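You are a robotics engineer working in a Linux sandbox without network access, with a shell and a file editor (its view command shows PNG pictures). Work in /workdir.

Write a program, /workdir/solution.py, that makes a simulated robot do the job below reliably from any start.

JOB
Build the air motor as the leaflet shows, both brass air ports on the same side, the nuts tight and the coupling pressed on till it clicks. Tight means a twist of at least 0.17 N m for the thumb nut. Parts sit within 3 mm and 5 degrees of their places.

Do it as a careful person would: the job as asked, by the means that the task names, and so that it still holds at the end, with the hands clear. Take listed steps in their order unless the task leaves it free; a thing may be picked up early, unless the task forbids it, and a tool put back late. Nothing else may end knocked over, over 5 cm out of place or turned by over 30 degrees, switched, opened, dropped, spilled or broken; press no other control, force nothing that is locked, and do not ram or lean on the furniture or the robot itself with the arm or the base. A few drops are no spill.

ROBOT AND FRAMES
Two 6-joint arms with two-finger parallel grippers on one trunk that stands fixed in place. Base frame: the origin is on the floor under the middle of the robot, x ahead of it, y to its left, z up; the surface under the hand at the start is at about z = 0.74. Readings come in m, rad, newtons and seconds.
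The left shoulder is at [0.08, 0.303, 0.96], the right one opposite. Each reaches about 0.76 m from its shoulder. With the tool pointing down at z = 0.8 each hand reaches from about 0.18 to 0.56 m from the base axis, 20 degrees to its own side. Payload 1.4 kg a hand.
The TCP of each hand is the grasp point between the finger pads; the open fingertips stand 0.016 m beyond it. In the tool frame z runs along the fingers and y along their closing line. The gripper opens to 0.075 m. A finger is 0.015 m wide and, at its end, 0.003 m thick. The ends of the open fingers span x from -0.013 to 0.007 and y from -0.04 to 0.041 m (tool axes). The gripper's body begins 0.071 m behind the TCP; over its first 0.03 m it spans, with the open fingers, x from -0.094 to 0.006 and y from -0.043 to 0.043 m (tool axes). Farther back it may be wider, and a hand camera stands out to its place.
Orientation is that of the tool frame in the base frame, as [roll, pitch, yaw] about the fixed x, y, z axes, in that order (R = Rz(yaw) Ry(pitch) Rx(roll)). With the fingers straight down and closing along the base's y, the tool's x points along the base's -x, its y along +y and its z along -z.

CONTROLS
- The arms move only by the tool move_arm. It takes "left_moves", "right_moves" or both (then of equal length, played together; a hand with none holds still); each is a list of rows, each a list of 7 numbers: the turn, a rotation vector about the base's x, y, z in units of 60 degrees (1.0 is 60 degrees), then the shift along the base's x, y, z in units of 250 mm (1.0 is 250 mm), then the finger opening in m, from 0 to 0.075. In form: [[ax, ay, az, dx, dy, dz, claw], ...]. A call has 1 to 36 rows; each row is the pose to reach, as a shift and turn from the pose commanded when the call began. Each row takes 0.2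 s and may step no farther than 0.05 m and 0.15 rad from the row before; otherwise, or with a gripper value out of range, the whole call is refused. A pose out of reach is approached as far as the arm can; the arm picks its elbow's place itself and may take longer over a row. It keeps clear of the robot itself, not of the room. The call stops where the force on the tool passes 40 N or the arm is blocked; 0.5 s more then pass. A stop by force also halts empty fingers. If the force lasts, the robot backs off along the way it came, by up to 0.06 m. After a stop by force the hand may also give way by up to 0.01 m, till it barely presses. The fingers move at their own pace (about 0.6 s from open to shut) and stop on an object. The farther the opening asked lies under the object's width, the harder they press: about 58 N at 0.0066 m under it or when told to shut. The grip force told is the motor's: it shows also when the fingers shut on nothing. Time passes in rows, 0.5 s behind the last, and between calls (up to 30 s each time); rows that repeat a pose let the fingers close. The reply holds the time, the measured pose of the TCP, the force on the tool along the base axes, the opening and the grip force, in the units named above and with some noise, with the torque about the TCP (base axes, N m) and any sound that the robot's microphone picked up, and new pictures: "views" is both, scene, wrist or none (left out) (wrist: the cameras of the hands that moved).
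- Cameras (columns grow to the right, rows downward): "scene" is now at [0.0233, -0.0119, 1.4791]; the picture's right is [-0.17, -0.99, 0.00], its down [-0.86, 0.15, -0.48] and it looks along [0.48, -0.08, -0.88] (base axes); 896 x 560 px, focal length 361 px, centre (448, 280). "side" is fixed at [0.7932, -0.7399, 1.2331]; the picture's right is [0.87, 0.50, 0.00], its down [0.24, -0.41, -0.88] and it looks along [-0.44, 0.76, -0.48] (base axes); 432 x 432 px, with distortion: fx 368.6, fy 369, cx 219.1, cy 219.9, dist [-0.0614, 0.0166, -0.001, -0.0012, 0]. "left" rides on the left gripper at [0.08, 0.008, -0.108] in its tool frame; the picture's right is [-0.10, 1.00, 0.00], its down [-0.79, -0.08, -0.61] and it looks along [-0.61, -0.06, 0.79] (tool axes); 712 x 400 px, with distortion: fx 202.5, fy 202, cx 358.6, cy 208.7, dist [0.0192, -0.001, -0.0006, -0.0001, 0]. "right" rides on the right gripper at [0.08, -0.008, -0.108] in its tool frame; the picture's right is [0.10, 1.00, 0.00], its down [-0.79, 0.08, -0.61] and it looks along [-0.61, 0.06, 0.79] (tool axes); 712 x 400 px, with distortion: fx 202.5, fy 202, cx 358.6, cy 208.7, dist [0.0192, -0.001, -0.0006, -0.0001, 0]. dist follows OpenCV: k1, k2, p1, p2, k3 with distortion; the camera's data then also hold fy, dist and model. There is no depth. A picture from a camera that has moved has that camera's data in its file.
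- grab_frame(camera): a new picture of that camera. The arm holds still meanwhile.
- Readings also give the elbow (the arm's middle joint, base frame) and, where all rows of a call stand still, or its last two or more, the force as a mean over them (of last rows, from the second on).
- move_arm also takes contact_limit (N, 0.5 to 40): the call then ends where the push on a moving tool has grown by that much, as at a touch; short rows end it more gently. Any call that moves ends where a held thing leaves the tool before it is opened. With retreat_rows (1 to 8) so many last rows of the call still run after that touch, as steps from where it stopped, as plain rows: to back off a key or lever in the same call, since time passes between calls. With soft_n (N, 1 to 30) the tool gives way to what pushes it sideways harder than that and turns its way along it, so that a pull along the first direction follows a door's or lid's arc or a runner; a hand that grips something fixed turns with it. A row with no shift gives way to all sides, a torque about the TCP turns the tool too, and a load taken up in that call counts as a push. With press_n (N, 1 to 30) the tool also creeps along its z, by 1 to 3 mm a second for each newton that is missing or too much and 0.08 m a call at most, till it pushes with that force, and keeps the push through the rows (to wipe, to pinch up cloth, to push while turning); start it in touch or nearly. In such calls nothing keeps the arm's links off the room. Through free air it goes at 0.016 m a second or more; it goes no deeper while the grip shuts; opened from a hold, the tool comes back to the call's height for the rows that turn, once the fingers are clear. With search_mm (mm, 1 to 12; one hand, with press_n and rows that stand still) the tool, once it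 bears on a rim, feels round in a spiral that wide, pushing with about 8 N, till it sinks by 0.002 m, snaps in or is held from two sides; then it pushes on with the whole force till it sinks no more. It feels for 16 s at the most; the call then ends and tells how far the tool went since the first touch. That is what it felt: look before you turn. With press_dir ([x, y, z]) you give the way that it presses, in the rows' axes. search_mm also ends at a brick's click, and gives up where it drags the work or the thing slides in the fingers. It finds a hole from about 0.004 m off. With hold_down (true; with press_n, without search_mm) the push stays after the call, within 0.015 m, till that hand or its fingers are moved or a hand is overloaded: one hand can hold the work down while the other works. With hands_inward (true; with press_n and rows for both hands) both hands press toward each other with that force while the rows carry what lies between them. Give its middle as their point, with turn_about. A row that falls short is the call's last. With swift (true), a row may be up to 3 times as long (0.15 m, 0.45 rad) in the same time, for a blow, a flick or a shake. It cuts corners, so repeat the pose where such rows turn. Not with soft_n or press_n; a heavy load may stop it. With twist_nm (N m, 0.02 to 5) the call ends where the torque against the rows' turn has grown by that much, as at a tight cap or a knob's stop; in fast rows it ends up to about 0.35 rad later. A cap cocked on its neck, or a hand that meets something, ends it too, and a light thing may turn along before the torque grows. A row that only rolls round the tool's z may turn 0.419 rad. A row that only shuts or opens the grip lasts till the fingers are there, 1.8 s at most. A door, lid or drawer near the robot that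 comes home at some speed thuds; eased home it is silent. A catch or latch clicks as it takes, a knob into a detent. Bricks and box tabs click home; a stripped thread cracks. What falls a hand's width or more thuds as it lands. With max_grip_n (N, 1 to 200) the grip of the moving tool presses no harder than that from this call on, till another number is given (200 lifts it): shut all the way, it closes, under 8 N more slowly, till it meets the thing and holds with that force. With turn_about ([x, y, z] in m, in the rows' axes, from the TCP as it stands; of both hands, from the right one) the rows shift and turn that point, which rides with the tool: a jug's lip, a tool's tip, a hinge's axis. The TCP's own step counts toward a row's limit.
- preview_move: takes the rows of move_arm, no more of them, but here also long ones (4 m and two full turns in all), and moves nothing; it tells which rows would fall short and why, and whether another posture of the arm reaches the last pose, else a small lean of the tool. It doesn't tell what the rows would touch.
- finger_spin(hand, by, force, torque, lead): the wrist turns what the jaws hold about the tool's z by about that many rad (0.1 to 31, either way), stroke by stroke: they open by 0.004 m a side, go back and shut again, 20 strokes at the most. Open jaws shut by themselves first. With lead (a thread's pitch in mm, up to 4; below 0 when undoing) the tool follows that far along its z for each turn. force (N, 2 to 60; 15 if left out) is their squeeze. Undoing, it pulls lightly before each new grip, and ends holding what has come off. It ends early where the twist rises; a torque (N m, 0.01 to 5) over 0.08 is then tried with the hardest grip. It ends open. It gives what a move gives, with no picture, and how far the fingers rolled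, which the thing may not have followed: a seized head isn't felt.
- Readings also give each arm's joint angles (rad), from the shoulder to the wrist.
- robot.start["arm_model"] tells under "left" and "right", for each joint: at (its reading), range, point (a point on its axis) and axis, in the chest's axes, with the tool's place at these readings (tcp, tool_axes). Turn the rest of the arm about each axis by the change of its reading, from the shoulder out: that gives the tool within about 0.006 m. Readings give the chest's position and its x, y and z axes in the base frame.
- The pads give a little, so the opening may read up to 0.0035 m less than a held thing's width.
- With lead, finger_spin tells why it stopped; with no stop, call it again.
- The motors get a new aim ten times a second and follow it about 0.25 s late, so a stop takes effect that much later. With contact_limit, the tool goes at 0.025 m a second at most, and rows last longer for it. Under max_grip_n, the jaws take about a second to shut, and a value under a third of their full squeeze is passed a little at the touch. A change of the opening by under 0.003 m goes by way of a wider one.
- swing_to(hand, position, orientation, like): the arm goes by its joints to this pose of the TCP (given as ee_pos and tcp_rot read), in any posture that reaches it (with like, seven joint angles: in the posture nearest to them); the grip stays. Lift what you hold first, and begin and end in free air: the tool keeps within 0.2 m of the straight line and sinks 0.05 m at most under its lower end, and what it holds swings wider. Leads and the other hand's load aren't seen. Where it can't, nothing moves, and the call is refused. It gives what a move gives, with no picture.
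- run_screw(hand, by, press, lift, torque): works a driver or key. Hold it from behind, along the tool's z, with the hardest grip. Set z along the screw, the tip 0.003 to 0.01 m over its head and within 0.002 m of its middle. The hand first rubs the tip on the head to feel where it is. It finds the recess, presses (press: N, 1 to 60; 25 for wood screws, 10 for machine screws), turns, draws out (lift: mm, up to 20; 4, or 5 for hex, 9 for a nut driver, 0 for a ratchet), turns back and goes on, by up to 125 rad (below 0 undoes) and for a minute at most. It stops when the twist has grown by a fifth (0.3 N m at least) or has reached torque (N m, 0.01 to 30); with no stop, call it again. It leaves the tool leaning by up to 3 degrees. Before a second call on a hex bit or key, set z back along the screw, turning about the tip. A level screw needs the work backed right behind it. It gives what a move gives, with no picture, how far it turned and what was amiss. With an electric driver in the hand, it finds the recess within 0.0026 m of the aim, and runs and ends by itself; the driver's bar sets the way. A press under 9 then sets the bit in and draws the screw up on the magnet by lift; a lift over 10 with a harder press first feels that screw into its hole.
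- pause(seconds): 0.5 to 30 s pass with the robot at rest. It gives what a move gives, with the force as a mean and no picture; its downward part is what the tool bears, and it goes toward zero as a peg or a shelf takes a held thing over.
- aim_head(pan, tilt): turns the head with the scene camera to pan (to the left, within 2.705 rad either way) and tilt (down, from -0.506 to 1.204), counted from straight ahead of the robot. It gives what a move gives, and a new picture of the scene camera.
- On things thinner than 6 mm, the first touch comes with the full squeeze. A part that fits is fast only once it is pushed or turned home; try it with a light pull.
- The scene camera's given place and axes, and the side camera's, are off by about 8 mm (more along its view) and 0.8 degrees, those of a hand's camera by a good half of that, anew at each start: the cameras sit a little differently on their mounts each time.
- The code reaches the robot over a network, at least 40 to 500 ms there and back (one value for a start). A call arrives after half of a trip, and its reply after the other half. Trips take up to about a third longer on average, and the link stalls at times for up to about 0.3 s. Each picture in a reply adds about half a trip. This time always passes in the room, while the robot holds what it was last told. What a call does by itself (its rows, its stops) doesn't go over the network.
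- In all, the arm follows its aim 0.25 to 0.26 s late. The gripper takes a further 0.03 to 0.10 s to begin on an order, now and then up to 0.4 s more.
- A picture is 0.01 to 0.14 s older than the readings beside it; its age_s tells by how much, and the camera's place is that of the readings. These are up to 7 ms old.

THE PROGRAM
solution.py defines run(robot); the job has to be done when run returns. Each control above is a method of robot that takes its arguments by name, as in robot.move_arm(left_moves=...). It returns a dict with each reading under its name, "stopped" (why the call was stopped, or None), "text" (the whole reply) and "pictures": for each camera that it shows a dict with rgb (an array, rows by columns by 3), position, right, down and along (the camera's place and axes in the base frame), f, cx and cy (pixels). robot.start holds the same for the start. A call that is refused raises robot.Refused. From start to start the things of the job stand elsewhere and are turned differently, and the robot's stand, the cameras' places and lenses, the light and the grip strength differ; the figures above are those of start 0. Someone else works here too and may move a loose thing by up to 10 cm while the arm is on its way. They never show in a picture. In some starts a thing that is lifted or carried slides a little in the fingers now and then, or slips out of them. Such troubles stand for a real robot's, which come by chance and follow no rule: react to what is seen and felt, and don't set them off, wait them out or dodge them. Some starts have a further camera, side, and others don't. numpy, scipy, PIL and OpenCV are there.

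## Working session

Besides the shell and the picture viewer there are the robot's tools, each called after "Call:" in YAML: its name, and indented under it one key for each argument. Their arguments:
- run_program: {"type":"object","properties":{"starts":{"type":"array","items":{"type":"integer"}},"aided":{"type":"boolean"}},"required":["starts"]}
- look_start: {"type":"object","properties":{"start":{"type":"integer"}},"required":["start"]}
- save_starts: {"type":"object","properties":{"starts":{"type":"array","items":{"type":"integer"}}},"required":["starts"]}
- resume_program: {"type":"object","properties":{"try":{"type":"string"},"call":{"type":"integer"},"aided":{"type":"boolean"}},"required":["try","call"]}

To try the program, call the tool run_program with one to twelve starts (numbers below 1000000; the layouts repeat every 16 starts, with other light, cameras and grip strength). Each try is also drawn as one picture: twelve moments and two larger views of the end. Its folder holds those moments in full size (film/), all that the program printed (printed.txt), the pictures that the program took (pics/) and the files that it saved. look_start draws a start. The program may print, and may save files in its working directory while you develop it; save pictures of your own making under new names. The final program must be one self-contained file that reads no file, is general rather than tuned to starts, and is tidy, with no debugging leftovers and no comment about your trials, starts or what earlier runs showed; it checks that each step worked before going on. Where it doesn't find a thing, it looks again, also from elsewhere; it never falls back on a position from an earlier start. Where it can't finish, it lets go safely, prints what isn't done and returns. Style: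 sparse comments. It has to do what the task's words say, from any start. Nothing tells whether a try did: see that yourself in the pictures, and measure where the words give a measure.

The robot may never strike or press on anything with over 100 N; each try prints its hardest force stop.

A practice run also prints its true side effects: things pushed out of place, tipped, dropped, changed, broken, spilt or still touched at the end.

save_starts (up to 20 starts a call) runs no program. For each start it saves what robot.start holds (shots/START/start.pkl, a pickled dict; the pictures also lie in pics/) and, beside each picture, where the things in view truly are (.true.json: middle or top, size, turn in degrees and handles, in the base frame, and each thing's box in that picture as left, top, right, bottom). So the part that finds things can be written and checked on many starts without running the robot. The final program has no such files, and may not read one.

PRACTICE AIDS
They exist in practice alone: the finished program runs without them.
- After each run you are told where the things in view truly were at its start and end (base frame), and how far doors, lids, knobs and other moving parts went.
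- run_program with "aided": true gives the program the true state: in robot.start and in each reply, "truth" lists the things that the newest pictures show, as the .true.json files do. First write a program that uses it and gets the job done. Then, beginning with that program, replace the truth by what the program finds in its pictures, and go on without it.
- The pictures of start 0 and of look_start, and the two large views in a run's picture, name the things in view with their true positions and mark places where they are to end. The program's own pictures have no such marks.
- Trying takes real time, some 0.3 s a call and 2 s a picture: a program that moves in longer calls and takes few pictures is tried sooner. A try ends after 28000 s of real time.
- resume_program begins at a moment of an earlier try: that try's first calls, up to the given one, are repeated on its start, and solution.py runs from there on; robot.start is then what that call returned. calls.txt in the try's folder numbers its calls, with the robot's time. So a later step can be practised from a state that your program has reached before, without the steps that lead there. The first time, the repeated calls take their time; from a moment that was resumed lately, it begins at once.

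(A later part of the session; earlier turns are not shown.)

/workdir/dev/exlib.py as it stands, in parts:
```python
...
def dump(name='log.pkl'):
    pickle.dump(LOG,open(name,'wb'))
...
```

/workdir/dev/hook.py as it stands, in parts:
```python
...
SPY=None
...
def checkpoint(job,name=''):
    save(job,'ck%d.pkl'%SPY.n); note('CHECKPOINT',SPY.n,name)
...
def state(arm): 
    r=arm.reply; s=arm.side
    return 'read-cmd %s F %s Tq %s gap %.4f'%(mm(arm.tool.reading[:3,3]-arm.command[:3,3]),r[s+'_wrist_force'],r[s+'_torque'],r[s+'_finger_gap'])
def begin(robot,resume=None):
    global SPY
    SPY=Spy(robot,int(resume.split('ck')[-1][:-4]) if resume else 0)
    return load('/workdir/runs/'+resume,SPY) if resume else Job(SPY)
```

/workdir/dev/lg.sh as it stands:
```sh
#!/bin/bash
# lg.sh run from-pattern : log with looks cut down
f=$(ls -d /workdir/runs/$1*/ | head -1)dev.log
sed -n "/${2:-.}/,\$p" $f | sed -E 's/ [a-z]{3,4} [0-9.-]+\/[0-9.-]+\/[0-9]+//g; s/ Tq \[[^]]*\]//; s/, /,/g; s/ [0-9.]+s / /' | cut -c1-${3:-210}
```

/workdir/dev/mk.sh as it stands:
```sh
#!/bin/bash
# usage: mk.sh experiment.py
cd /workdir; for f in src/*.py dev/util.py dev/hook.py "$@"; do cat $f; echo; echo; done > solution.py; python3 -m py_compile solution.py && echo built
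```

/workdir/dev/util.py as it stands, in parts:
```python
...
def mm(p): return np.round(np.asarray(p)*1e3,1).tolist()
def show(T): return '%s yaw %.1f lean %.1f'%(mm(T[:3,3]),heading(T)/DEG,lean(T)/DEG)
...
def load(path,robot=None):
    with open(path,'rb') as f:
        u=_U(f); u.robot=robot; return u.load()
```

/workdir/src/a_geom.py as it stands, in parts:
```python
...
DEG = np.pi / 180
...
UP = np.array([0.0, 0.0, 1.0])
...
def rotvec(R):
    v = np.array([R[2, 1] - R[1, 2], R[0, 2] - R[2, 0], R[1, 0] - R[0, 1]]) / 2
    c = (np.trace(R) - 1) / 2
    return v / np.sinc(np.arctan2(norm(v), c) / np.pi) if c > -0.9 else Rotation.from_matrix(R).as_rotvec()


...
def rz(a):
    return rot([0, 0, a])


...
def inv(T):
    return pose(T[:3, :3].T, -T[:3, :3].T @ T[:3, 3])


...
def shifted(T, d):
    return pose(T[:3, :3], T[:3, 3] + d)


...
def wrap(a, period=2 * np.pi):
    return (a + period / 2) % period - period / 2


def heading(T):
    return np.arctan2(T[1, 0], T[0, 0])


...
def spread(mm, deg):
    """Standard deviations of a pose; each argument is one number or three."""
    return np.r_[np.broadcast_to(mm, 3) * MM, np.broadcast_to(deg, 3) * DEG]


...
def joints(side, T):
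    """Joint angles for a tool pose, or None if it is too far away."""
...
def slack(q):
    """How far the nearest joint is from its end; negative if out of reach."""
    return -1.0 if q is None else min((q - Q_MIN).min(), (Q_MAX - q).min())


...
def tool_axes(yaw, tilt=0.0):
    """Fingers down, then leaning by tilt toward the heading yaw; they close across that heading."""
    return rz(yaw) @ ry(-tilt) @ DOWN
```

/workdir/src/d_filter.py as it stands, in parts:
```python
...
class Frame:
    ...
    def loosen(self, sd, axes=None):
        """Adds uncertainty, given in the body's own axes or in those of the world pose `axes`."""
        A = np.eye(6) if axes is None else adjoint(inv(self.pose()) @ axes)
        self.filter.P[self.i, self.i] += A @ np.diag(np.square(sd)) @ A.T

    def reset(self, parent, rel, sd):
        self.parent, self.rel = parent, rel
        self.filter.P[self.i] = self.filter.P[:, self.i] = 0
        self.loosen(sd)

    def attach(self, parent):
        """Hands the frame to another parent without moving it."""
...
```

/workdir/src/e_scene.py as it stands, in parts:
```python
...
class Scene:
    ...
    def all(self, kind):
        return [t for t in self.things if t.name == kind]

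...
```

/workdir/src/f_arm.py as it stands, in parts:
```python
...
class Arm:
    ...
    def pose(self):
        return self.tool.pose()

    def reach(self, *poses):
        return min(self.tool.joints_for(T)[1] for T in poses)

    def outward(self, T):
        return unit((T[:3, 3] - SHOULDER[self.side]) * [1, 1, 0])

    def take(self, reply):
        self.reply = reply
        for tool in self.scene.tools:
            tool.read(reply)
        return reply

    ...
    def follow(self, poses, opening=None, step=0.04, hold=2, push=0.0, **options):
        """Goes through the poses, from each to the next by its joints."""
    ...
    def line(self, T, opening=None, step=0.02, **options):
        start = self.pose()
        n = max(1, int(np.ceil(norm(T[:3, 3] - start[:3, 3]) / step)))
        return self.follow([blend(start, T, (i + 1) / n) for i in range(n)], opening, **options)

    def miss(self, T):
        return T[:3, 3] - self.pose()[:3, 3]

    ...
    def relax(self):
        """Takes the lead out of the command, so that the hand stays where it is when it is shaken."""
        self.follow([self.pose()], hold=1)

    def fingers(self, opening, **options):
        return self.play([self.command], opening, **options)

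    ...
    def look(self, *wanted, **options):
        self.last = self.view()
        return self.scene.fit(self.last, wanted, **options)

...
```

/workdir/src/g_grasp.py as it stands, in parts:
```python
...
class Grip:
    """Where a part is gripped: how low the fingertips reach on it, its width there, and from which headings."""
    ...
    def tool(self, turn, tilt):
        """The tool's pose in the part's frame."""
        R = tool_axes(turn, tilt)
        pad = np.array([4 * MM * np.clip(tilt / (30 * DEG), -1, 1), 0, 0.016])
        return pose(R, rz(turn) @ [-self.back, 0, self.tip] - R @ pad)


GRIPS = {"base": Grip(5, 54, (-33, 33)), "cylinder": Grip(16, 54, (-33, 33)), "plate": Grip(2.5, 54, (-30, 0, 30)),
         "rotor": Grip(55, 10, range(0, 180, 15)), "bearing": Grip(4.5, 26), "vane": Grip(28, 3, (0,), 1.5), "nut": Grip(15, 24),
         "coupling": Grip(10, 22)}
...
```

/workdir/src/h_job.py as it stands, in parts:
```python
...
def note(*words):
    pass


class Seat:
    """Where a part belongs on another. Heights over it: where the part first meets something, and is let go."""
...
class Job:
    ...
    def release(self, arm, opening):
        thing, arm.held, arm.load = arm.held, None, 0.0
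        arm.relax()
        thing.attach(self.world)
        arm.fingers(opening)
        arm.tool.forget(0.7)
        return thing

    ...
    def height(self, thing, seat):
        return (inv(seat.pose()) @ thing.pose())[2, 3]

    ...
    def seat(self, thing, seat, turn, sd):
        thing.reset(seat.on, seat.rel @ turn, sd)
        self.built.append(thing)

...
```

```bash
cd /workdir; cat > dev/t13.py <<'EOF'
def run(robot):
    job=begin(robot,'023_start12/ck449.pkl'); sc=job.scene; base=job.base; self=job
    plan=job.plan; arm=plan.arm; nut=plan.thing; seat=Seat(base,[32,0,70],12,0,(0,0))
    arm.relax(); arm.held=None; nut.attach(base)
    for i in range(7):
        r=arm.take(SPY.finger_spin(hand=arm.side,by=6.3,force=15,torque=0.3,lead=1.0)); arm.command=arm.tool.reading
        note('spun',state(arm),'q',np.array(r[arm.side+'_joint angles']),show(arm.pose()))
        base.loosen(spread([1,1,0],[0,0,5])); nut.loosen(spread([0.2,0.2,1],0.1)); arm.look(nut,base,job.built[-2],sc.all('cylinder')[0])
        note('   nut',show(inv(seat.pose())@nut.pose()),[(t['name'],t['centre'],t['yaw']) for t in SPY.truth if t['name'] in('thumb nut','motor base')])
EOF
dev/mk.sh dev/t13.py
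```

```text
built
```

Call:
resume_program:
  try: "023_start12"
  call: 449
  aided: true

```text
start 12: the program ran to its end; ended at 857 s after 15 calls; force stops 0; side effects: vm nut0 is still touched; picture: runs/024_start12/film.png
truly, at the start (base frame, m): motor base middle [0.499, 0.009, 0.781], turned -44.0 degrees; motor cylinder middle [0.289, 0.104, 0.76], turned 127.0 degrees; slotted rotor middle [0.39, 0.257, 0.779], turned -169.0 degrees; end plate middle [0.421, -0.207, 0.747], turned -56.0 degrees; ball bearing middle [0.525, 0.195, 0.77], turned -90.0 degrees; ball bearing middle [0.525, 0.146, 0.77], turned -91.0 degrees; fibre vane middle [0.52, -0.15, 0.765], turned 0.0 degrees; fibre vane middle [0.52, -0.19, 0.765], turned 0.0 degrees; fibre vane middle [0.52, -0.23, 0.765], turned 0.0 degrees; fibre vane middle [0.52, -0.27, 0.765], turned 0.0 degrees; thumb nut middle [0.587, -0.023, 0.753], turned 18.0 degrees; thumb nut middle [0.584, -0.184, 0.753], turned -39.0 degrees; drive coupling middle [0.397, 0.091, 0.756], turned 20.0 degrees
truly, at the end (base frame, m): motor base middle [0.28, -0.035, 0.781], turned 130.0 degrees; motor cylinder middle [0.28, -0.035, 0.776], turned 130.0 degrees; slotted rotor middle [0.279, -0.036, 0.786], turned -141.0 degrees; end plate middle [0.279, -0.036, 0.803], turned -50.0 degrees; ball bearing middle [0.279, -0.036, 0.806], turned -40.0 degrees; thumb nut middle [0.259, -0.012, 0.829], turned -120.0 degrees; thumb nut middle [0.584, -0.184, 0.753], turned -39.0 degrees; drive coupling middle [0.397, 0.091, 0.756], turned 20.0 degrees
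```

```bash
cd /workdir; dev/lg.sh 024 . 450 | grep -v look
```

```text
 451  784.4   <finger_spin> ['fingers rolled: 1.972','strokes: 5']
 451  784.4 spun read-cmd [0.0,0.0,0.0] F [1.1,0.0,0.8] gap 0.0743 q [ 1.127  0.445  0.     1.88   0.852  1.611 -2.053] [253.1,-15.1,834.0] yaw -3.0 lean 178.9
 452  784.4    nut [2.7,1.9,3.0] yaw -165.9 lean 0.7 [('motor base',[0.279,-0.036,0.781],134.0),('thumb nut',[0.255,-0.015,0.829],-145.0),('thumb nut',[0.584,-0.184,0.753],-39.0)]
 453  838.8   <finger_spin> ['fingers rolled: 0.0','strokes: 0','stopped: the grip shut on nothing']
 453  838.8 spun read-cmd [0.0,0.0,0.0] F [-0.7,-1.8,-0.2] gap 0.0000 q [ 1.143  0.457  0.     1.902  0.853  1.581 -2.053] [239.9,-11.4,823.5] yaw -3.8 lean 176.9
 454  838.8    nut [2.4,1.7,2.7] yaw -165.9 lean 0.7 [('motor base',[0.28,-0.035,0.781],130.0),('thumb nut',[0.259,-0.012,0.829],-120.0),('thumb nut',[0.584,-0.184,0.753],-39.0)]
 455  842.3   <finger_spin> ['fingers rolled: 0.0','strokes: 0','stopped: the jaws are shut,and hold nothing']
 455  842.3 spun read-cmd [0.0,0.0,0.0] F [0.2,-0.7,0.5] gap 0.0000 q [ 1.143  0.457  0.     1.902  0.853  1.581 -2.053] [239.5,-11.4,823.4] yaw -3.9 lean 176.9
 456  842.3    nut [2.2,1.6,3.1] yaw -165.9 lean 0.6 [('motor base',[0.28,-0.035,0.781],130.0),('thumb nut',[0.259,-0.012,0.829],-120.0),('thumb nut',[0.584,-0.184,0.753],-39.0)]
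 457  845.9   <finger_spin> ['fingers rolled: 0.0','strokes: 0','stopped: the jaws are shut,and hold nothing']
 457  845.9 spun read-cmd [0.0,0.0,0.0] F [-0.3,-1.4,-0.2] gap 0.0000 q [ 1.143  0.457  0.     1.902  0.853  1.583 -2.053] [239.5,-11.2,823.4] yaw -3.9 lean 176.8
 458  845.9    nut [1.9,1.4,3.5] yaw -165.9 lean 0.6 [('motor base',[0.28,-0.035,0.781],130.0),('thumb nut',[0.259,-0.012,0.829],-120.0),('thumb nut',[0.584,-0.184,0.753],-39.0)]
 459  849.4   <finger_spin> ['fingers rolled: 0.0','strokes: 0','stopped: the jaws are shut,and hold nothing']
 459  849.4 spun read-cmd [0.0,0.0,0.0] F [0.4,-1.3,1.1] gap 0.0000 q [ 1.143  0.457  0.     1.902  0.853  1.583 -2.053] [239.4,-11.2,823.4] yaw -3.9 lean 176.8
 460  849.4    nut [1.7,1.3,3.9] yaw -165.9 lean 0.5 [('motor base',[0.28,-0.035,0.781],130.0),('thumb nut',[0.259,-0.012,0.829],-120.0),('thumb nut',[0.584,-0.184,0.753],-39.0)]
 461  852.9   <finger_spin> ['fingers rolled: 0.0','strokes: 0','stopped: the jaws are shut,and hold nothing']
 461  852.9 spun read-cmd [0.0,0.0,0.0] F [0.5,-0.7,-0.3] gap 0.0000 q [ 1.143  0.457  0.     1.902  0.853  1.583 -2.053] [239.4,-11.1,823.4] yaw -3.9 lean 176.8
 462  852.9    nut [1.5,1.1,4.2] yaw -165.9 lean 0.5 [('motor base',[0.28,-0.035,0.781],130.0),('thumb nut',[0.259,-0.012,0.829],-120.0),('thumb nut',[0.584,-0.184,0.753],-39.0)]
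 463  856.4   <finger_spin> ['fingers rolled: 0.0','strokes: 0','stopped: the jaws are shut,and hold nothing']
 463  856.4 spun read-cmd [0.0,0.0,0.0] F [0.0,-1.1,0.5] gap 0.0000 q [ 1.143  0.457  0.     1.902  0.853  1.583 -2.053] [239.4,-11.1,823.5] yaw -3.9 lean 176.8
 464  856.4    nut [1.3,1.0,4.5] yaw -165.9 lean 0.4 [('motor base',[0.28,-0.035,0.781],130.0),('thumb nut',[0.259,-0.012,0.829],-120.0),('thumb nut',[0.584,-0.184,0.753],-39.0)]
```

```bash
cd /workdir; cat > dev/t14.py <<'EOF'
def run(robot):
    job=begin(robot,'023_start12/ck449.pkl'); sc=job.scene; base=job.base; self=job
    plan=job.plan; arm=plan.arm; nut=plan.thing; seat=Seat(base,[32,0,70],12,0,(0,0)); grip=GRIPS['nut']
    self.release(arm,0.036); nut.reset(base,seat.rel@pose(None,UP*0.006),spread([0.1,0.1,0.3],0.05))
    marks=[base,sc.all('plate')[0],sc.all('cylinder')[0]]
    def tool(a,dz=0): return pose(None,nut.pose()[:3,3]+UP*dz)@grip.tool(a,0)
    def span():
        q0=np.arctan2(*arm.outward(nut.pose())[1::-1]); A=q0+np.arange(130,-131,-5)*DEG
        ok=np.array([arm.reach(tool(a))>0.06 for a in A]); runs=np.split(A,np.nonzero(np.diff(ok))[0]+1)
        return max([r for r in runs if ok[A==r[0]][0]],key=len)
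    def now(): 
        q0=np.arctan2(*arm.outward(nut.pose())[1::-1]); return q0+wrap(heading(arm.pose())+np.pi-q0)
    def sweep(a,b,dz=0): 
        n=max(1,int(np.ceil(abs(b-a)/0.135))); return [tool(a+(b-a)*(i+1)/n,dz*(i+1)/n) for i in range(n)]
    for i in range(16):
        A=span(); arm.follow(sweep(now(),A[0])); m0=arm.miss(tool(A[0]))
        base.loosen(spread([0.7,0.7,0],[0,0,2])); nut.loosen(spread([0,0,0.3],0)); arm.look(nut,*marks)
        tr=[(t['centre'],t['yaw']) for t in SPY.truth if t['name'] in('thumb nut','motor base')][:2]
        arm.line(tool(A[0])); m1=arm.miss(tool(A[0]))
        arm.fingers(0); m2=arm.miss(tool(A[0]))
        note('STROKE',i,(A[[0,-1]]/DEG).round(),'h',mm(self.height(nut,seat)),mm(m0),mm(m1),mm(m2),tr)
        z0=arm.pose()[2,3]; a0=now()
        r=arm.follow(sweep(A[0],A[-1],-0.001*(A[0]-A[-1])/6.28),push=6,twist_nm=0.25)
        note('   end',round((a0-now())/DEG),'dz',mm(arm.pose()[2,3]-z0),mm(arm.miss(tool(now()))),state(arm),'Tz',r[arm.side+'_torque'][2])
        nut.rel=shifted(nut.rel,-UP*0.001*(a0-now())/6.28)
        arm.relax(); arm.fingers(0.036); checkpoint(job)
        if r['stopped']: break
EOF
dev/mk.sh dev/t14.py
```

```text
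built
```

Call:
resume_program:
  try: "023_start12"
  call: 449
  aided: true

```text
start 12: the program ran to its end; ended at 972 s after 86 calls; force stops 0; side effects: none; picture: runs/025_start12/film.png
truly, at the start (base frame, m): motor base middle [0.499, 0.009, 0.781], turned -44.0 degrees; motor cylinder middle [0.289, 0.104, 0.76], turned 127.0 degrees; slotted rotor middle [0.39, 0.257, 0.779], turned -169.0 degrees; end plate middle [0.421, -0.207, 0.747], turned -56.0 degrees; ball bearing middle [0.525, 0.195, 0.77], turned -90.0 degrees; ball bearing middle [0.525, 0.146, 0.77], turned -91.0 degrees; fibre vane middle [0.52, -0.15, 0.765], turned 0.0 degrees; fibre vane middle [0.52, -0.19, 0.765], turned 0.0 degrees; fibre vane middle [0.52, -0.23, 0.765], turned 0.0 degrees; fibre vane middle [0.52, -0.27, 0.765], turned 0.0 degrees; thumb nut middle [0.587, -0.023, 0.753], turned 18.0 degrees; thumb nut middle [0.584, -0.184, 0.753], turned -39.0 degrees; drive coupling middle [0.397, 0.091, 0.756], turned 20.0 degrees
truly, at the end (base frame, m): motor base middle [0.268, -0.041, 0.781], turned 108.0 degrees; motor cylinder middle [0.268, -0.041, 0.776], turned 109.0 degrees; slotted rotor middle [0.267, -0.041, 0.786], turned -163.0 degrees; end plate middle [0.267, -0.041, 0.803], turned -72.0 degrees; ball bearing middle [0.267, -0.041, 0.806], turned -61.0 degrees; thumb nut middle [0.257, -0.011, 0.823], turned -89.0 degrees; thumb nut middle [0.584, -0.184, 0.753], turned -39.0 degrees; drive coupling middle [0.397, 0.091, 0.756], turned 20.0 degrees
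```

```bash
cd /workdir; dev/lg.sh 025 . 250 | grep -v -e look -e CHECKP
```

```text
 455  725.9 STROKE 0 [  57. -163.] h 6.0 [0.2,-1.1,2.6] [-0.5,-1.2,2.5] [-0.5,-1.2,2.2] [([0.279,-0.037,0.781],135.0),([0.255,-0.015,0.829],-36.0)]
 456  733.9    end 220 dz -1.6 [1.9,0.0,3.8] read-cmd [6.0,-7.2,10.7] F [0.3,-1.5,4.1] gap 0.0228 Tz 0.08
 462  747.2 STROKE 1 [  57. -148.] h 5.5 [0.7,-0.6,3.0] [0.6,-0.6,2.6] [0.4,0.0,2.6] [([0.279,-0.037,0.781],134.0),([0.255,-0.015,0.828],104.0)]
 463  758.0    end 204 dz -1.6 [1.3,0.6,4.1] read-cmd [6.1,-7.0,10.2] F [1.2,-2.0,4.8] gap 0.0224 Tz 0.02
 469  770.8 STROKE 2 [  57. -143.] h 4.9 [0.3,-0.9,2.5] [0.2,-0.9,2.1] [0.3,-0.8,2.8] [([0.279,-0.036,0.781],134.0),([0.255,-0.015,0.828],-101.0)]
 470  781.7    end 200 dz -1.4 [1.0,0.5,4.2] read-cmd [6.5,-6.1,10.0] F [1.4,-2.8,5.6] gap 0.0224 Tz 0.1
 476  794.4 STROKE 3 [  57. -143.] h 4.4 [0.4,-0.4,2.0] [0.5,-0.4,1.7] [-0.1,-0.2,1.7] [([0.279,-0.036,0.781],134.0),([0.255,-0.014,0.827],59.0)]
 477  803.2    end 200 dz -1.7 [1.0,0.5,3.4] read-cmd [6.3,-6.4,10.9] F [1.8,-2.4,6.0] gap 0.0228 Tz 0.07
 483  815.5 STROKE 4 [  57. -143.] h 3.8 [0.1,-0.0,2.0] [-0.1,-0.3,1.9] [0.7,-0.1,2.7] [([0.278,-0.036,0.781],134.0),([0.255,-0.014,0.827],-140.0)]
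 484  825.3    end 199 dz -1.2 [1.3,0.9,3.9] read-cmd [6.0,-6.8,10.3] F [0.3,-1.7,5.0] gap 0.0223 Tz 0.13
 490  837.9 STROKE 5 [  57. -138.] h 3.2 [0.4,-0.9,2.5] [-0.0,-1.0,2.2] [-0.2,-0.5,2.2] [([0.278,-0.036,0.781],134.0),([0.255,-0.014,0.826],21.0)]
 491  846.5    end 194 dz -1.6 [1.4,1.1,3.8] read-cmd [5.9,-6.9,10.4] F [0.7,-1.5,5.5] gap 0.0227 Tz 0.08
 497  859.2 STROKE 6 [  57. -138.] h 2.7 [0.4,-0.8,2.0] [0.4,-0.7,1.7] [0.0,-0.1,1.8] [([0.278,-0.036,0.781],133.0),([0.255,-0.014,0.826],-174.0)]
 498  867.7    end 195 dz -1.5 [1.1,1.0,3.3] read-cmd [6.2,-6.7,10.7] F [0.9,-2.0,5.0] gap 0.0225 Tz 0.02
 504  880.3 STROKE 7 [  57. -138.] h 2.1 [1.8,-0.3,2.3] [0.4,-0.8,2.0] [-0.1,-0.4,1.5] [([0.278,-0.036,0.781],133.0),([0.255,-0.014,0.825],-7.0)]
 505  888.4    end 194 dz -1.3 [0.9,0.3,2.8] read-cmd [6.4,-6.1,11.4] F [0.3,-0.4,5.0] gap 0.0229 Tz 0.03
 511  900.9 STROKE 8 [  57. -138.] h 1.5 [0.5,-0.6,2.9] [0.7,-1.1,3.4] [0.1,-0.5,3.0] [([0.278,-0.036,0.781],133.0),([0.255,-0.014,0.825],158.0)]
 512  910.2    end 195 dz -1.4 [1.4,0.8,4.4] read-cmd [5.6,-6.8,9.5] F [1.4,-3.0,5.1] gap 0.0224 Tz 0.06
 518  922.7 STROKE 9 [  57. -138.] h 1.0 [0.5,-1.0,1.9] [-0.0,-0.8,1.8] [-0.1,-0.5,1.9] [([0.278,-0.036,0.781],133.0),([0.255,-0.013,0.824],-34.0)]
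 519  931.7    end 194 dz -1.3 [1.1,1.0,3.2] read-cmd [6.2,-6.8,10.7] F [0.8,-2.2,5.3] gap 0.0228 Tz 0.03
 525  944.2 STROKE 10 [  57. -133.] h 0.5 [1.1,-0.8,2.5] [1.2,-0.8,2.3] [0.3,-0.3,2.2] [([0.277,-0.036,0.781],133.0),([0.254,-0.013,0.823],131.0)]
 526  954.2    end 189 dz -1.6 [1.1,-0.5,3.8] read-cmd [5.7,-5.4,9.9] F [0.9,-1.7,6.2] gap 0.0226 Tz 0.12
 532  966.4 STROKE 11 [  57. -133.] h -0.0 [-0.1,-1.4,2.0] [-0.2,-0.5,2.1] [-0.3,-0.4,2.3] [([0.276,-0.036,0.781],129.0),([0.254,-0.012,0.823],-57.0)]
 533  969.5   <move_arm> ['stopped in row 6 (left hand): the torque grew by the amount asked; the commanded pose is now the measured one']
 533  969.5    end 32 dz -0.3 [-2.6,-0.6,2.6] read-cmd [0.0,0.0,0.0] F [0.4,-0.1,-0.1] gap 0.0224 Tz -0.03
```

```bash
cd /workdir; grep CHECKP runs/025_start12/dev.log | tail -3; cat > dev/t15.py <<'EOF'
def run(robot):
    job=begin(robot,'025_start12/ck528.pkl'); sc=job.scene; base=job.base; self=job
    plan=job.plan; arm=plan.arm; nut=plan.thing; seat=Seat(base,[32,0,70],12,0,(0,0)); grip=Grip(17,24)
    marks=[base,sc.all('plate')[0],sc.all('cylinder')[0]]
    def tool(a,dz=0): return pose(None,nut.pose()[:3,3]+UP*dz)@grip.tool(a,0)
    def now(): 
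        q0=np.arctan2(*arm.outward(nut.pose())[1::-1]); return q0+wrap(heading(arm.pose())+np.pi-q0)
    def sweep(a,b,dz=0): 
        n=max(1,int(np.ceil(abs(b-a)/0.135))); return [tool(a+(b-a)*(i+1)/n,dz*(i+1)/n) for i in range(n)]
    def tr(): return [(t['centre'],t['yaw']) for t in SPY.truth if t['name'] in('thumb nut','motor base')][:2]
    for P in (0,8,16,24,32):
        a=-30*DEG; arm.follow(sweep(now(),a))
        for _ in range(2): base.loosen(spread([3,3,0],[0,0,8])); arm.look(nut,*marks)
        arm.line(tool(a)); arm.fingers(0); note('PUSH',P,tr(),mm(arm.miss(tool(a))))
        T0=arm.pose()
        for p in np.linspace(0,P,5)[1:]: arm.follow([T0],push=p,hold=0)
        for d in (0,2,4,6,9,12,16):
            r=arm.follow([T0@pose(rz(d*DEG))],push=P,hold=8)
            note('   d',d,'lag %.2f'%(rotvec(arm.command[:3,:3]@arm.tool.reading[:3,:3].T)[2]/DEG),'q6 lag %.2f'%((joints(arm.side,arm.command)[5]-arm.tool.q[5])/DEG),'turned %.2f'%(wrap(heading(T0)-heading(arm.pose()))/DEG),mm(arm.miss(T0)),'F',r[arm.side+'_wrist_force'],'Tz',r[arm.side+'_torque'][2])
        T1=arm.pose()
        for p in np.linspace(P,0,4)[1:]: arm.follow([T1],push=p,hold=0)
        arm.relax(); arm.fingers(0.04)
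    base.loosen(spread([3,3,0],[0,0,8])); arm.look(nut,*marks); note(tr())
EOF
dev/mk.sh dev/t15.py
```

```text
 521  933.8 CHECKPOINT 521 
 528  956.4 CHECKPOINT 528 
 535  971.6 CHECKPOINT 535 
built
```

Call:
resume_program:
  try: "025_start12"
  call: 528
  aided: true

```text
start 12: the program ran to its end; ended at 1123 s after 106 calls; force stops 0; side effects: none; picture: runs/026_start12/film.png
truly, at the start (base frame, m): motor base middle [0.499, 0.009, 0.781], turned -44.0 degrees; motor cylinder middle [0.289, 0.104, 0.76], turned 127.0 degrees; slotted rotor middle [0.39, 0.257, 0.779], turned -169.0 degrees; end plate middle [0.421, -0.207, 0.747], turned -56.0 degrees; ball bearing middle [0.525, 0.195, 0.77], turned -90.0 degrees; ball bearing middle [0.525, 0.146, 0.77], turned -91.0 degrees; fibre vane middle [0.52, -0.15, 0.765], turned 0.0 degrees; fibre vane middle [0.52, -0.19, 0.765], turned 0.0 degrees; fibre vane middle [0.52, -0.23, 0.765], turned 0.0 degrees; fibre vane middle [0.52, -0.27, 0.765], turned 0.0 degrees; thumb nut middle [0.587, -0.023, 0.753], turned 18.0 degrees; thumb nut middle [0.584, -0.184, 0.753], turned -39.0 degrees; drive coupling middle [0.397, 0.091, 0.756], turned 20.0 degrees
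truly, at the end (base frame, m): motor base middle [0.254, -0.039, 0.781], turned 82.0 degrees; motor cylinder middle [0.254, -0.038, 0.776], turned 82.0 degrees; slotted rotor middle [0.252, -0.038, 0.786], turned 172.0 degrees; end plate middle [0.252, -0.038, 0.803], turned -98.0 degrees; ball bearing middle [0.252, -0.038, 0.806], turned -87.0 degrees; thumb nut middle [0.256, -0.007, 0.823], turned -118.0 degrees; thumb nut middle [0.584, -0.184, 0.753], turned -39.0 degrees; drive coupling middle [0.397, 0.091, 0.756], turned 20.0 degrees
```

```bash
cd /workdir; dev/lg.sh 026 . 250 | grep -v -e look -e CHECKP
```

```text
 533  967.5 PUSH 0 [([0.275,-0.036,0.781],130.0),([0.254,-0.013,0.823],-57.0)] [1.5,-0.6,2.1]
 538  973.5    d 0 lag 0.12 q6 lag -0.05 turned 0.11 [0.6,0.3,0.0] F [1.4,-1.6,0.8] Tz -0.03
 539  976.0    d 2 lag -0.97 q6 lag -1.06 turned 1.03 [1.0,0.4,0.1] F [-0.8,0.4,0.4] Tz 0.09
 540  978.5    d 4 lag -1.08 q6 lag -1.03 turned 2.92 [0.7,-0.5,0.1] F [-0.2,2.2,0.2] Tz 0.11
 541  981.0    d 6 lag -1.07 q6 lag -1.00 turned 4.92 [0.4,-0.9,0.1] F [0.2,0.6,0.8] Tz 0.1
 542  983.5    d 9 lag -0.98 q6 lag -0.79 turned 8.01 [-0.3,-1.5,0.2] F [-0.7,2.3,0.2] Tz 0.15
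 543  985.9    d 12 lag -1.17 q6 lag -0.84 turned 10.82 [-1.0,-1.8,-0.0] F [-0.9,3.2,0.4] Tz 0.11
 544  988.4    d 16 lag -1.05 q6 lag -0.63 turned 14.95 [-2.0,-1.6,0.1] F [-0.4,3.0,-0.1] Tz 0.07
 554 1000.0 PUSH 8 [([0.273,-0.039,0.781],117.0),([0.257,-0.011,0.823],-70.0)] [1.6,-0.4,1.7]
 559 1006.0    d 0 lag 0.03 q6 lag -0.08 turned -0.00 [0.5,-0.2,1.1] F [0.5,-0.7,7.3] Tz 0.05
 560 1008.5    d 2 lag -0.83 q6 lag -0.83 turned 1.14 [0.8,-0.3,1.2] F [0.3,0.8,6.9] Tz 0.1
 561 1011.0    d 4 lag -1.27 q6 lag -1.28 turned 2.69 [1.1,-0.3,1.2] F [-0.8,0.6,5.7] Tz 0.14
 562 1013.5    d 6 lag -1.33 q6 lag -1.19 turned 4.64 [0.6,-0.9,1.3] F [0.9,-0.6,6.9] Tz 0.16
 563 1016.0    d 9 lag -1.34 q6 lag -1.15 turned 7.62 [0.5,-1.2,1.3] F [0.7,0.2,7.6] Tz 0.1
 564 1018.4    d 12 lag -1.41 q6 lag -1.21 turned 10.54 [0.4,-1.2,1.4] F [-0.4,2.2,6.4] Tz 0.16
 565 1021.0    d 16 lag -1.40 q6 lag -1.14 turned 14.55 [0.2,-1.6,1.1] F [1.0,-1.5,6.9] Tz 0.19
 575 1032.3 PUSH 16 [([0.27,-0.039,0.781],110.0),([0.258,-0.009,0.823],-85.0)] [1.0,-0.2,2.2]
 580 1038.3    d 0 lag 0.15 q6 lag 0.07 turned 0.11 [0.1,-0.8,1.6] F [0.9,-2.7,15.3] Tz -0.05
 581 1040.8    d 2 lag -1.27 q6 lag -1.15 turned 0.68 [0.1,-0.9,1.7] F [0.5,-0.4,13.5] Tz 0.12
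 582 1043.3    d 4 lag -1.77 q6 lag -1.66 turned 2.17 [0.5,-0.7,1.7] F [0.8,-0.2,13.8] Tz 0.08
 583 1045.8    d 6 lag -1.77 q6 lag -1.60 turned 4.18 [0.5,-0.7,1.8] F [-0.8,-0.2,14.5] Tz 0.17
 584 1048.3    d 9 lag -1.56 q6 lag -1.30 turned 7.39 [0.4,-1.0,1.8] F [0.5,-0.4,13.9] Tz 0.22
 585 1050.8    d 12 lag -1.22 q6 lag -1.00 turned 10.71 [0.6,-1.2,1.6] F [1.3,-1.0,15.1] Tz 0.13
 586 1053.2    d 16 lag -1.60 q6 lag -1.36 turned 14.32 [0.8,-1.3,1.6] F [1.2,-1.5,13.5] Tz 0.13
 596 1064.7 PUSH 24 [([0.265,-0.039,0.781],100.0),([0.257,-0.008,0.823],-98.0)] [1.4,-0.3,2.3]
 601 1070.7    d 0 lag -0.02 q6 lag -0.09 turned -0.01 [0.3,-0.7,1.9] F [2.0,-0.7,20.4] Tz 0.01
 602 1073.2    d 2 lag -1.50 q6 lag -1.32 turned 0.51 [0.3,-0.8,2.0] F [1.2,-1.9,21.6] Tz 0.18
 603 1075.7    d 4 lag -1.88 q6 lag -1.67 turned 2.11 [0.5,-0.7,2.0] F [-1.1,-1.8,19.9] Tz 0.17
 604 1078.2    d 6 lag -1.98 q6 lag -1.78 turned 4.00 [0.9,-0.7,2.0] F [1.8,-2.2,22.0] Tz 0.16
 605 1080.7    d 9 lag -2.04 q6 lag -1.85 turned 6.93 [1.2,-0.8,2.2] F [0.0,-2.5,21.9] Tz 0.18
 606 1083.1    d 12 lag -1.87 q6 lag -1.69 turned 10.08 [1.4,-1.1,2.2] F [0.7,-1.4,21.6] Tz 0.21
 607 1085.6    d 16 lag -2.00 q6 lag -1.82 turned 13.91 [1.5,-1.2,2.1] F [0.8,-1.2,21.0] Tz 0.17
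 617 1097.3 PUSH 32 [([0.257,-0.039,0.781],88.0),([0.257,-0.007,0.823],-112.0)] [1.7,-0.7,2.6]
 622 1103.4    d 0 lag -0.14 q6 lag -0.00 turned -0.02 [1.1,-3.2,4.2] F [0.1,-1.6,26.8] Tz -0.02
 623 1105.8    d 2 lag -0.92 q6 lag -0.64 turned 1.19 [1.0,-3.2,4.2] F [0.2,-2.8,27.0] Tz 0.04
 624 1108.3    d 4 lag -0.75 q6 lag -0.41 turned 3.37 [1.6,-3.0,5.1] F [1.8,-2.9,27.2] Tz 0.03
 625 1110.8    d 6 lag -1.30 q6 lag -0.90 turned 4.81 [1.8,-3.1,6.2] F [1.5,-2.7,27.5] Tz 0.1
 626 1113.3    d 9 lag -2.13 q6 lag -1.76 turned 6.93 [2.3,-2.9,6.8] F [1.1,-2.7,27.6] Tz 0.21
 627 1115.8    d 12 lag -2.36 q6 lag -1.89 turned 9.68 [2.4,-3.0,6.7] F [1.7,-1.7,25.9] Tz 0.17
 628 1118.3    d 16 lag -2.04 q6 lag -1.74 turned 13.92 [2.6,-3.1,6.8] F [1.0,-4.2,26.6] Tz 0.19
 634 1123.2 [([0.254,-0.039,0.781],82.0),([0.256,-0.007,0.823],-118.0)]
```

```bash
cd /workdir; python3 - <<'EOF'
import pickle,re,collections,glob
f=glob.glob('runs/020*/prev.pkl')[0]
o=pickle.load(open(f,'rb'))
c=collections.Counter(re.sub(r'[-\d.]+','#',t) for T,q,t in o)
for k,v in c.most_common(8): print(v,k[:700]); print()
print([t for T,q,t in o if 'itself' in t or 'own' in t][:2])
EOF
```

```text
Traceback (most recent call last):
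  File "<stdin>", line 2, in <module>
IndexError: list index out of range
```

```bash
cd /workdir; ls runs/*/prev.pkl; python3 - <<'EOF'
import pickle,re,collections,glob
f=sorted(glob.glob('runs/*/prev.pkl'))[-1]
o=pickle.load(open(f,'rb'))
c=collections.Counter(re.sub(r'[-\d.]+','#',t) for T,q,t in o)
for k,v in c.most_common(8): print(v,k[:700]); print()
print([t for T,q,t in o if 'itself' in t or 'own' in t][:2])
EOF
```

```text
runs/016_start12/prev.pkl
246 every row is in reach

84 right hand would fall short: row # (row #: the arm would meet the other arm; short by # m and # rad; no clear posture reaches the last pose from here; it does with the tool turned by [#, #, #] rad about the base axes)

73 right hand would fall short: row # (row #: the arm would meet the robot's body; short by # m and # rad; no clear posture reaches the last pose from here; it does with the tool turned by [#, #, #] rad about the base axes)

20 right hand would fall short: row # (row #: the arm would meet the robot's body; short by # m and # rad; no clear posture reaches the last pose from here)

13 right hand would fall short: row # (row #: the arm would meet the other arm; short by # m and # rad; another posture of the arm reaches the last pose)

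10 right hand would fall short: row # (row #: the arm would meet the other arm; short by # m and # rad; no clear posture reaches the last pose from here)

4 right hand would fall short: row # (row #: the arm would meet the robot's body; short by # m and # rad; another posture of the arm reaches the last pose)

[]
```

```bash
cd /workdir; cat > dev/t16.py <<'EOF'
def run(robot):
    job=begin(robot); L,R=job.arms; out=[]
    def row(arm,T): return [*(rotvec(T[:3,:3]@arm.command[:3,:3].T)/(60*DEG)).tolist(),*((T[:3,3]-arm.command[:3,3])/0.25).tolist(),0.03]
    for tl,yl in [(0,-90),(0,-45),(0,0),(0,45),(0,-135),(25,-90),(25,-45),(45,-90),(45,-60),(45,-30),(60,-90),(60,-60),(-15,45)]:
        for tr,yr,z in [(45,90,0.785),(55,90,0.785),(55,60,0.785),(55,30,0.785),(55,0,0.785),(65,90,0.84),(0,90,0.84),(0,0,0.84)]:
            A=pose(tool_axes(yl*DEG,tl*DEG),[0.36,0.02,0.84]); B=pose(tool_axes(yr*DEG,tr*DEG),[0.36,-0.02,z])
            ok=[slack(joints(s,T)) for s,T in(('left',A),('right',B))]
            ls=[row(L,shifted(A,[0,d,0])) for d in(0.13,0)]; rs=[row(R,shifted(B,[0,-d,0])) for d in(0.13,0)]
            try: t=robot.preview_move(left_moves=ls,right_moves=rs)['text']
            except robot.Refused as e: t='REF '+str(e)
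            out.append((A,B,t)); note(tl,yl,'|',tr,yr,z,np.round(ok,2),t[:330].replace('\n',' '))
    pickle.dump(out,open('prev.pkl','wb'))
EOF
dev/mk.sh dev/t16.py
```

```text
built
```

Call:
run_program:
  starts: [12]
  aided: true

```text
start 12: the program ran to its end; ended at 18 s after 104 calls; force stops 0; side effects: none; picture: runs/027_start12/film.png
truly, at the start (base frame, m): motor base middle [0.499, 0.009, 0.781], turned -44.0 degrees; motor cylinder middle [0.289, 0.104, 0.76], turned 127.0 degrees; slotted rotor middle [0.39, 0.257, 0.779], turned -169.0 degrees; end plate middle [0.421, -0.207, 0.747], turned -56.0 degrees; ball bearing middle [0.525, 0.195, 0.77], turned -90.0 degrees; ball bearing middle [0.525, 0.146, 0.77], turned -91.0 degrees; fibre vane middle [0.52, -0.15, 0.765], turned 0.0 degrees; fibre vane middle [0.52, -0.19, 0.765], turned 0.0 degrees; fibre vane middle [0.52, -0.23, 0.765], turned 0.0 degrees; fibre vane middle [0.52, -0.27, 0.765], turned 0.0 degrees; thumb nut middle [0.587, -0.023, 0.753], turned 18.0 degrees; thumb nut middle [0.584, -0.184, 0.753], turned -39.0 degrees; drive coupling middle [0.397, 0.091, 0.756], turned 20.0 degrees
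truly, at the end (base frame, m): motor base middle [0.499, 0.009, 0.781], turned -44.0 degrees; motor cylinder middle [0.289, 0.104, 0.76], turned 127.0 degrees; slotted rotor middle [0.39, 0.257, 0.779], turned -169.0 degrees; end plate middle [0.421, -0.207, 0.747], turned -56.0 degrees; ball bearing middle [0.525, 0.195, 0.77], turned -90.0 degrees; ball bearing middle [0.525, 0.146, 0.77], turned -91.0 degrees; fibre vane middle [0.52, -0.15, 0.765], turned 0.0 degrees; fibre vane middle [0.52, -0.19, 0.765], turned 0.0 degrees; fibre vane middle [0.52, -0.23, 0.765], turned 0.0 degrees; fibre vane middle [0.52, -0.27, 0.765], turned 0.0 degrees; thumb nut middle [0.587, -0.023, 0.753], turned 18.0 degrees; thumb nut middle [0.584, -0.184, 0.753], turned -39.0 degrees; drive coupling middle [0.397, 0.091, 0.756], turned 20.0 degrees
```

```bash
cd /workdir; head -3 runs/027*/dev.log;  sed -E 's/ hand would fall short//g; s/the arm would meet //g; s/no clear posture[^)]*//g; s/another posture[^)]*//g; s/ and [0-9.]+ rad//g; s/row [0-9, and]+\(//g; s/^ +[0-9]+ +0.0 //' runs/027*/dev.log | cut -c1-150
```

```text
   0    0.0 0 -90 | 45 90 0.785 [0.5 0.9] left hand would fall short: row 2 (row 2: the arm would meet the other arm; short by 0.023 m and 0.0 rad; another posture of the arm reaches the last pose) right hand would fall short: row 2 (row 2: the arm would meet the other arm; short by 0.023 m and 0.0 rad; another posture of the arm reaches the last pose)
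   0    0.0 0 -90 | 55 90 0.785 [0.5  0.74] left hand would fall short: row 2 (row 2: the arm would meet the other arm; short by 0.016 m and 0.0 rad; another posture of the arm reaches the last pose) right hand would fall short: row 2 (row 2: the arm would meet the other arm; short by 0.011 m and 0.0 rad; another posture of the arm reaches the last pose)
   0    0.0 0 -90 | 55 60 0.785 [0.5  0.58] left hand would fall short: row 2 (row 2: the arm would meet the other arm; short by 0.004 m and 0.0 rad; another posture of the arm reaches the last pose)
0 -90 | 45 90 0.785 [0.5 0.9] left: row 2: the other arm; short by 0.023 m; ) right: row 2: the other arm; short by 0.023 m; )
0 -90 | 55 90 0.785 [0.5  0.74] left: row 2: the other arm; short by 0.016 m; ) right: row 2: the other arm; short by 0.011 m; )
0 -90 | 55 60 0.785 [0.5  0.58] left: row 2: the other arm; short by 0.004 m; )
0 -90 | 55 30 0.785 [0.5  0.57] left: row 2: the other arm; short by 0.012 m; ) right: row 2: the other arm; short by 0.011 m; )
0 -90 | 55 0 0.785 [0.5  0.78] every row is in reach
0 -90 | 65 90 0.84 [0.5  0.59] every row is in reach
0 -90 | 0 90 0.84 [0.5 0.5] left: row 2: the other arm; short by 0.099 m; ) right: row 2: the other arm; short by 0.108 m; 
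0 -90 | 0 0 0.84 [0.5  0.49] left: row 2: the other arm; short by 0.056 m; ) right: row 2: the other arm; short by 0.055 m; )
0 -45 | 45 90 0.785 [0.46 0.9 ] every row is in reach
0 -45 | 55 90 0.785 [0.46 0.74] every row is in reach
0 -45 | 55 60 0.785 [0.46 0.58] every row is in reach
0 -45 | 55 30 0.785 [0.46 0.57] every row is in reach
0 -45 | 55 0 0.785 [0.46 0.78] every row is in reach
0 -45 | 65 90 0.84 [0.46 0.59] every row is in reach
0 -45 | 0 90 0.84 [0.46 0.5 ] left: row 2: the other arm; short by 0.077 m; ) right: row 2: the other arm; short by 0.077 m; 
0 -45 | 0 0 0.84 [0.46 0.49] left: row 2: the other arm; short by 0.069 m; ) right: row 2: the other arm; short by 0.065 m; )
0 0 | 45 90 0.785 [0.49 0.9 ] every row is in reach
0 0 | 55 90 0.785 [0.49 0.74] every row is in reach
0 0 | 55 60 0.785 [0.49 0.58] every row is in reach
0 0 | 55 30 0.785 [0.49 0.57] every row is in reach
0 0 | 55 0 0.785 [0.49 0.78] left: row 2: the other arm; short by 0.026 m; ) right: row 2: the other arm; short by 0.022 m; )
0 0 | 65 90 0.84 [0.49 0.59] every row is in reach
0 0 | 0 90 0.84 [0.49 0.5 ] left: row 2: the other arm; short by 0.056 m; ) right: row 2: the other arm; short by 0.056 m; 
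0 0 | 0 0 0.84 [0.49 0.49] left: row 2: the other arm; short by 0.058 m; ) right: row 2: the other arm; short by 0.054 m; )
0 45 | 45 90 0.785 [0.57 0.9 ] every row is in reach
0 45 | 55 90 0.785 [0.57 0.74] every row is in reach
0 45 | 55 60 0.785 [0.57 0.58] every row is in reach
0 45 | 55 30 0.785 [0.57 0.57] left: row 2: the other arm; short by 0.012 m; ) right: row 2: the other arm; short by 0.012 m; )
0 45 | 55 0 0.785 [0.57 0.78] left: row 2: the other arm; short by 0.058 m; ) right: row 2: the other arm; short by 0.054 m; )
0 45 | 65 90 0.84 [0.57 0.59] every row is in reach
0 45 | 0 90 0.84 [0.57 0.5 ] every row is in reach
0 45 | 0 0 0.84 [0.57 0.49] left: row 2: the other arm; short by 0.034 m; ) right: row 2: the other arm; short by 0.042 m; )
0 -135 | 45 90 0.785 [0.56 0.9 ] left: row 2: the other arm; short by 0.011 m; ) right: row 2: the other arm; short by 0.02 m; )
0 -135 | 55 90 0.785 [0.56 0.74] left: row 2: the other arm; short by 0.004 m; )
0 -135 | 55 60 0.785 [0.56 0.58] left: row 2: the other arm; short by 0.004 m; )
0 -135 | 55 30 0.785 [0.56 0.57] left: row 2: the other arm; short by 0.018 m; ) right: row 2: the other arm; short by 0.011 m; )
0 -135 | 55 0 0.785 [0.56 0.78] left: row 2: the other arm; short by 0.054 m; ) right: row 2: the other arm; short by 0.034 m; )
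0 -135 | 65 90 0.84 [0.56 0.59] every row is in reach
0 -135 | 0 90 0.84 [0.56 0.5 ] left: row 2: the other arm; short by 0.078 m; ) right: row 2: the other arm; short by 0.077 m; 
0 -135 | 0 0 0.84 [0.56 0.49] every row is in reach
25 -90 | 45 90 0.785 [0.96 0.9 ] every row is in reach
25 -90 | 55 90 0.785 [0.96 0.74] every row is in reach
25 -90 | 55 60 0.785 [0.96 0.58] every row is in reach
25 -90 | 55 30 0.785 [0.96 0.57] left: row 2: the other arm; short by 0.008 m; )
25 -90 | 55 0 0.785 [0.96 0.78] left: row 2: the other arm; short by 0.034 m; ) right: row 2: the other arm; short by 0.041 m; )
25 -90 | 65 90 0.84 [0.96 0.59] every row is in reach
25 -90 | 0 90 0.84 [0.96 0.5 ] left: row 2: the other arm; short by 0.055 m; ) right: row 2: the other arm; short by 0.056 m; 
25 -90 | 0 0 0.84 [0.96 0.49] left: row 2: the other arm; short by 0.023 m; ) right: row 2: the other arm; short by 0.023 m; )
25 -45 | 45 90 0.785 [1.15 0.9 ] every row is in reach
25 -45 | 55 90 0.785 [1.15 0.74] every row is in reach
25 -45 | 55 60 0.785 [1.15 0.58] every row is in reach
25 -45 | 55 30 0.785 [1.15 0.57] every row is in reach
25 -45 | 55 0 0.785 [1.15 0.78] every row is in reach
25 -45 | 65 90 0.84 [1.15 0.59] every row is in reach
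25 -45 | 0 90 0.84 [1.15 0.5 ] left: row 2: the other arm; short by 0.055 m; ) right: row 2: the other arm; short by 0.056 m; 
25 -45 | 0 0 0.84 [1.15 0.49] left: row 2: the other arm; short by 0.023 m; ) right: row 2: the other arm; short by 0.023 m; )
45 -90 | 45 90 0.785 [0.9 0.9] every row is in reach
45 -90 | 55 90 0.785 [0.9  0.74] every row is in reach
45 -90 | 55 60 0.785 [0.9  0.58] every row is in reach
45 -90 | 55 30 0.785 [0.9  0.57] every row is in reach
45 -90 | 55 0 0.785 [0.9  0.78] left: row 2: the other arm; short by 0.023 m; ) right: row 2: the other arm; short by 0.033 m; )
45 -90 | 65 90 0.84 [0.9  0.59] every row is in reach
45 -90 | 0 90 0.84 [0.9 0.5] left: row 2: the other arm; short by 0.023 m; ) right: row 2: the other arm; short by 0.023 m; 
45 -90 | 0 0 0.84 [0.9  0.49] every row is in reach
45 -60 | 45 90 0.785 [0.78 0.9 ] every row is in reach
45 -60 | 55 90 0.785 [0.78 0.74] every row is in reach
45 -60 | 55 60 0.785 [0.78 0.58] every row is in reach
45 -60 | 55 30 0.785 [0.78 0.57] every row is in reach
45 -60 | 55 0 0.785 [0.78 0.78] every row is in reach
45 -60 | 65 90 0.84 [0.78 0.59] every row is in reach
45 -60 | 0 90 0.84 [0.78 0.5 ] left: row 2: the other arm; short by 0.032 m; ) right: row 2: the other arm; short by 0.021 m; 
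45 -60 | 0 0 0.84 [0.78 0.49] every row is in reach
45 -30 | 45 90 0.785 [0.76 0.9 ] every row is in reach
45 -30 | 55 90 0.785 [0.76 0.74] every row is in reach
45 -30 | 55 60 0.785 [0.76 0.58] every row is in reach
45 -30 | 55 30 0.785 [0.76 0.57] every row is in reach
45 -30 | 55 0 0.785 [0.76 0.78] left: row 2: the other arm; short by 0.012 m; ) right: row 2: the other arm; short by 0.012 m; )
45 -30 | 65 90 0.84 [0.76 0.59] every row is in reach
45 -30 | 0 90 0.84 [0.76 0.5 ] left: row 2: the other arm; short by 0.023 m; ) right: row 2: the other arm; short by 0.023 m; 
45 -30 | 0 0 0.84 [0.76 0.49] every row is in reach
60 -90 | 45 90 0.785 [0.66 0.9 ] every row is in reach
60 -90 | 55 90 0.785 [0.66 0.74] every row is in reach
60 -90 | 55 60 0.785 [0.66 0.58] every row is in reach
60 -90 | 55 30 0.785 [0.66 0.57] every row is in reach
60 -90 | 55 0 0.785 [0.66 0.78] left: row 2: the other arm; short by 0.012 m; ) right: row 2: the other arm; short by 0.021 m; )
60 -90 | 65 90 0.84 [0.66 0.59] every row is in reach
60 -90 | 0 90 0.84 [0.66 0.5 ] left: row 2: the other arm; short by 0.013 m; ) right: row 2: the other arm; short by 0.011 m; 
60 -90 | 0 0 0.84 [0.66 0.49] every row is in reach
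60 -60 | 45 90 0.785 [0.54 0.9 ] every row is in reach
60 -60 | 55 90 0.785 [0.54 0.74] every row is in reach
60 -60 | 55 60 0.785 [0.54 0.58] every row is in reach
60 -60 | 55 30 0.785 [0.54 0.57] every row is in reach
60 -60 | 55 0 0.785 [0.54 0.78] left: row 2: the other arm; short by 0.023 m; ) right: row 2: the other arm; short by 0.023 m; )
60 -60 | 65 90 0.84 [0.54 0.59] every row is in reach
60 -60 | 0 90 0.84 [0.54 0.5 ] every row is in reach
60 -60 | 0 0 0.84 [0.54 0.49] every row is in reach
-15 45 | 45 90 0.785 [0.53 0.9 ] every row is in reach
-15 45 | 55 90 0.785 [0.53 0.74] every row is in reach
-15 45 | 55 60 0.785 [0.53 0.58] every row is in reach
-15 45 | 55 30 0.785 [0.53 0.57] left: row 2: the other arm; short by 0.011 m; )
-15 45 | 55 0 0.785 [0.53 0.78] left: row 2: the other arm; short by 0.023 m; ) right: row 2: the other arm; short by 0.032 m; )
-15 45 | 65 90 0.84 [0.53 0.59] every row is in reach
-15 45 | 0 90 0.84 [0.53 0.5 ] left: row 2: the other arm; short by 0.04 m; ) right: row 2: the other arm; short by 0.032 m; 
-15 45 | 0 0 0.84 [0.53 0.49] left: row 2: the other arm; short by 0.012 m; ) right: row 2: the other arm; short by 0.012 m; )
```

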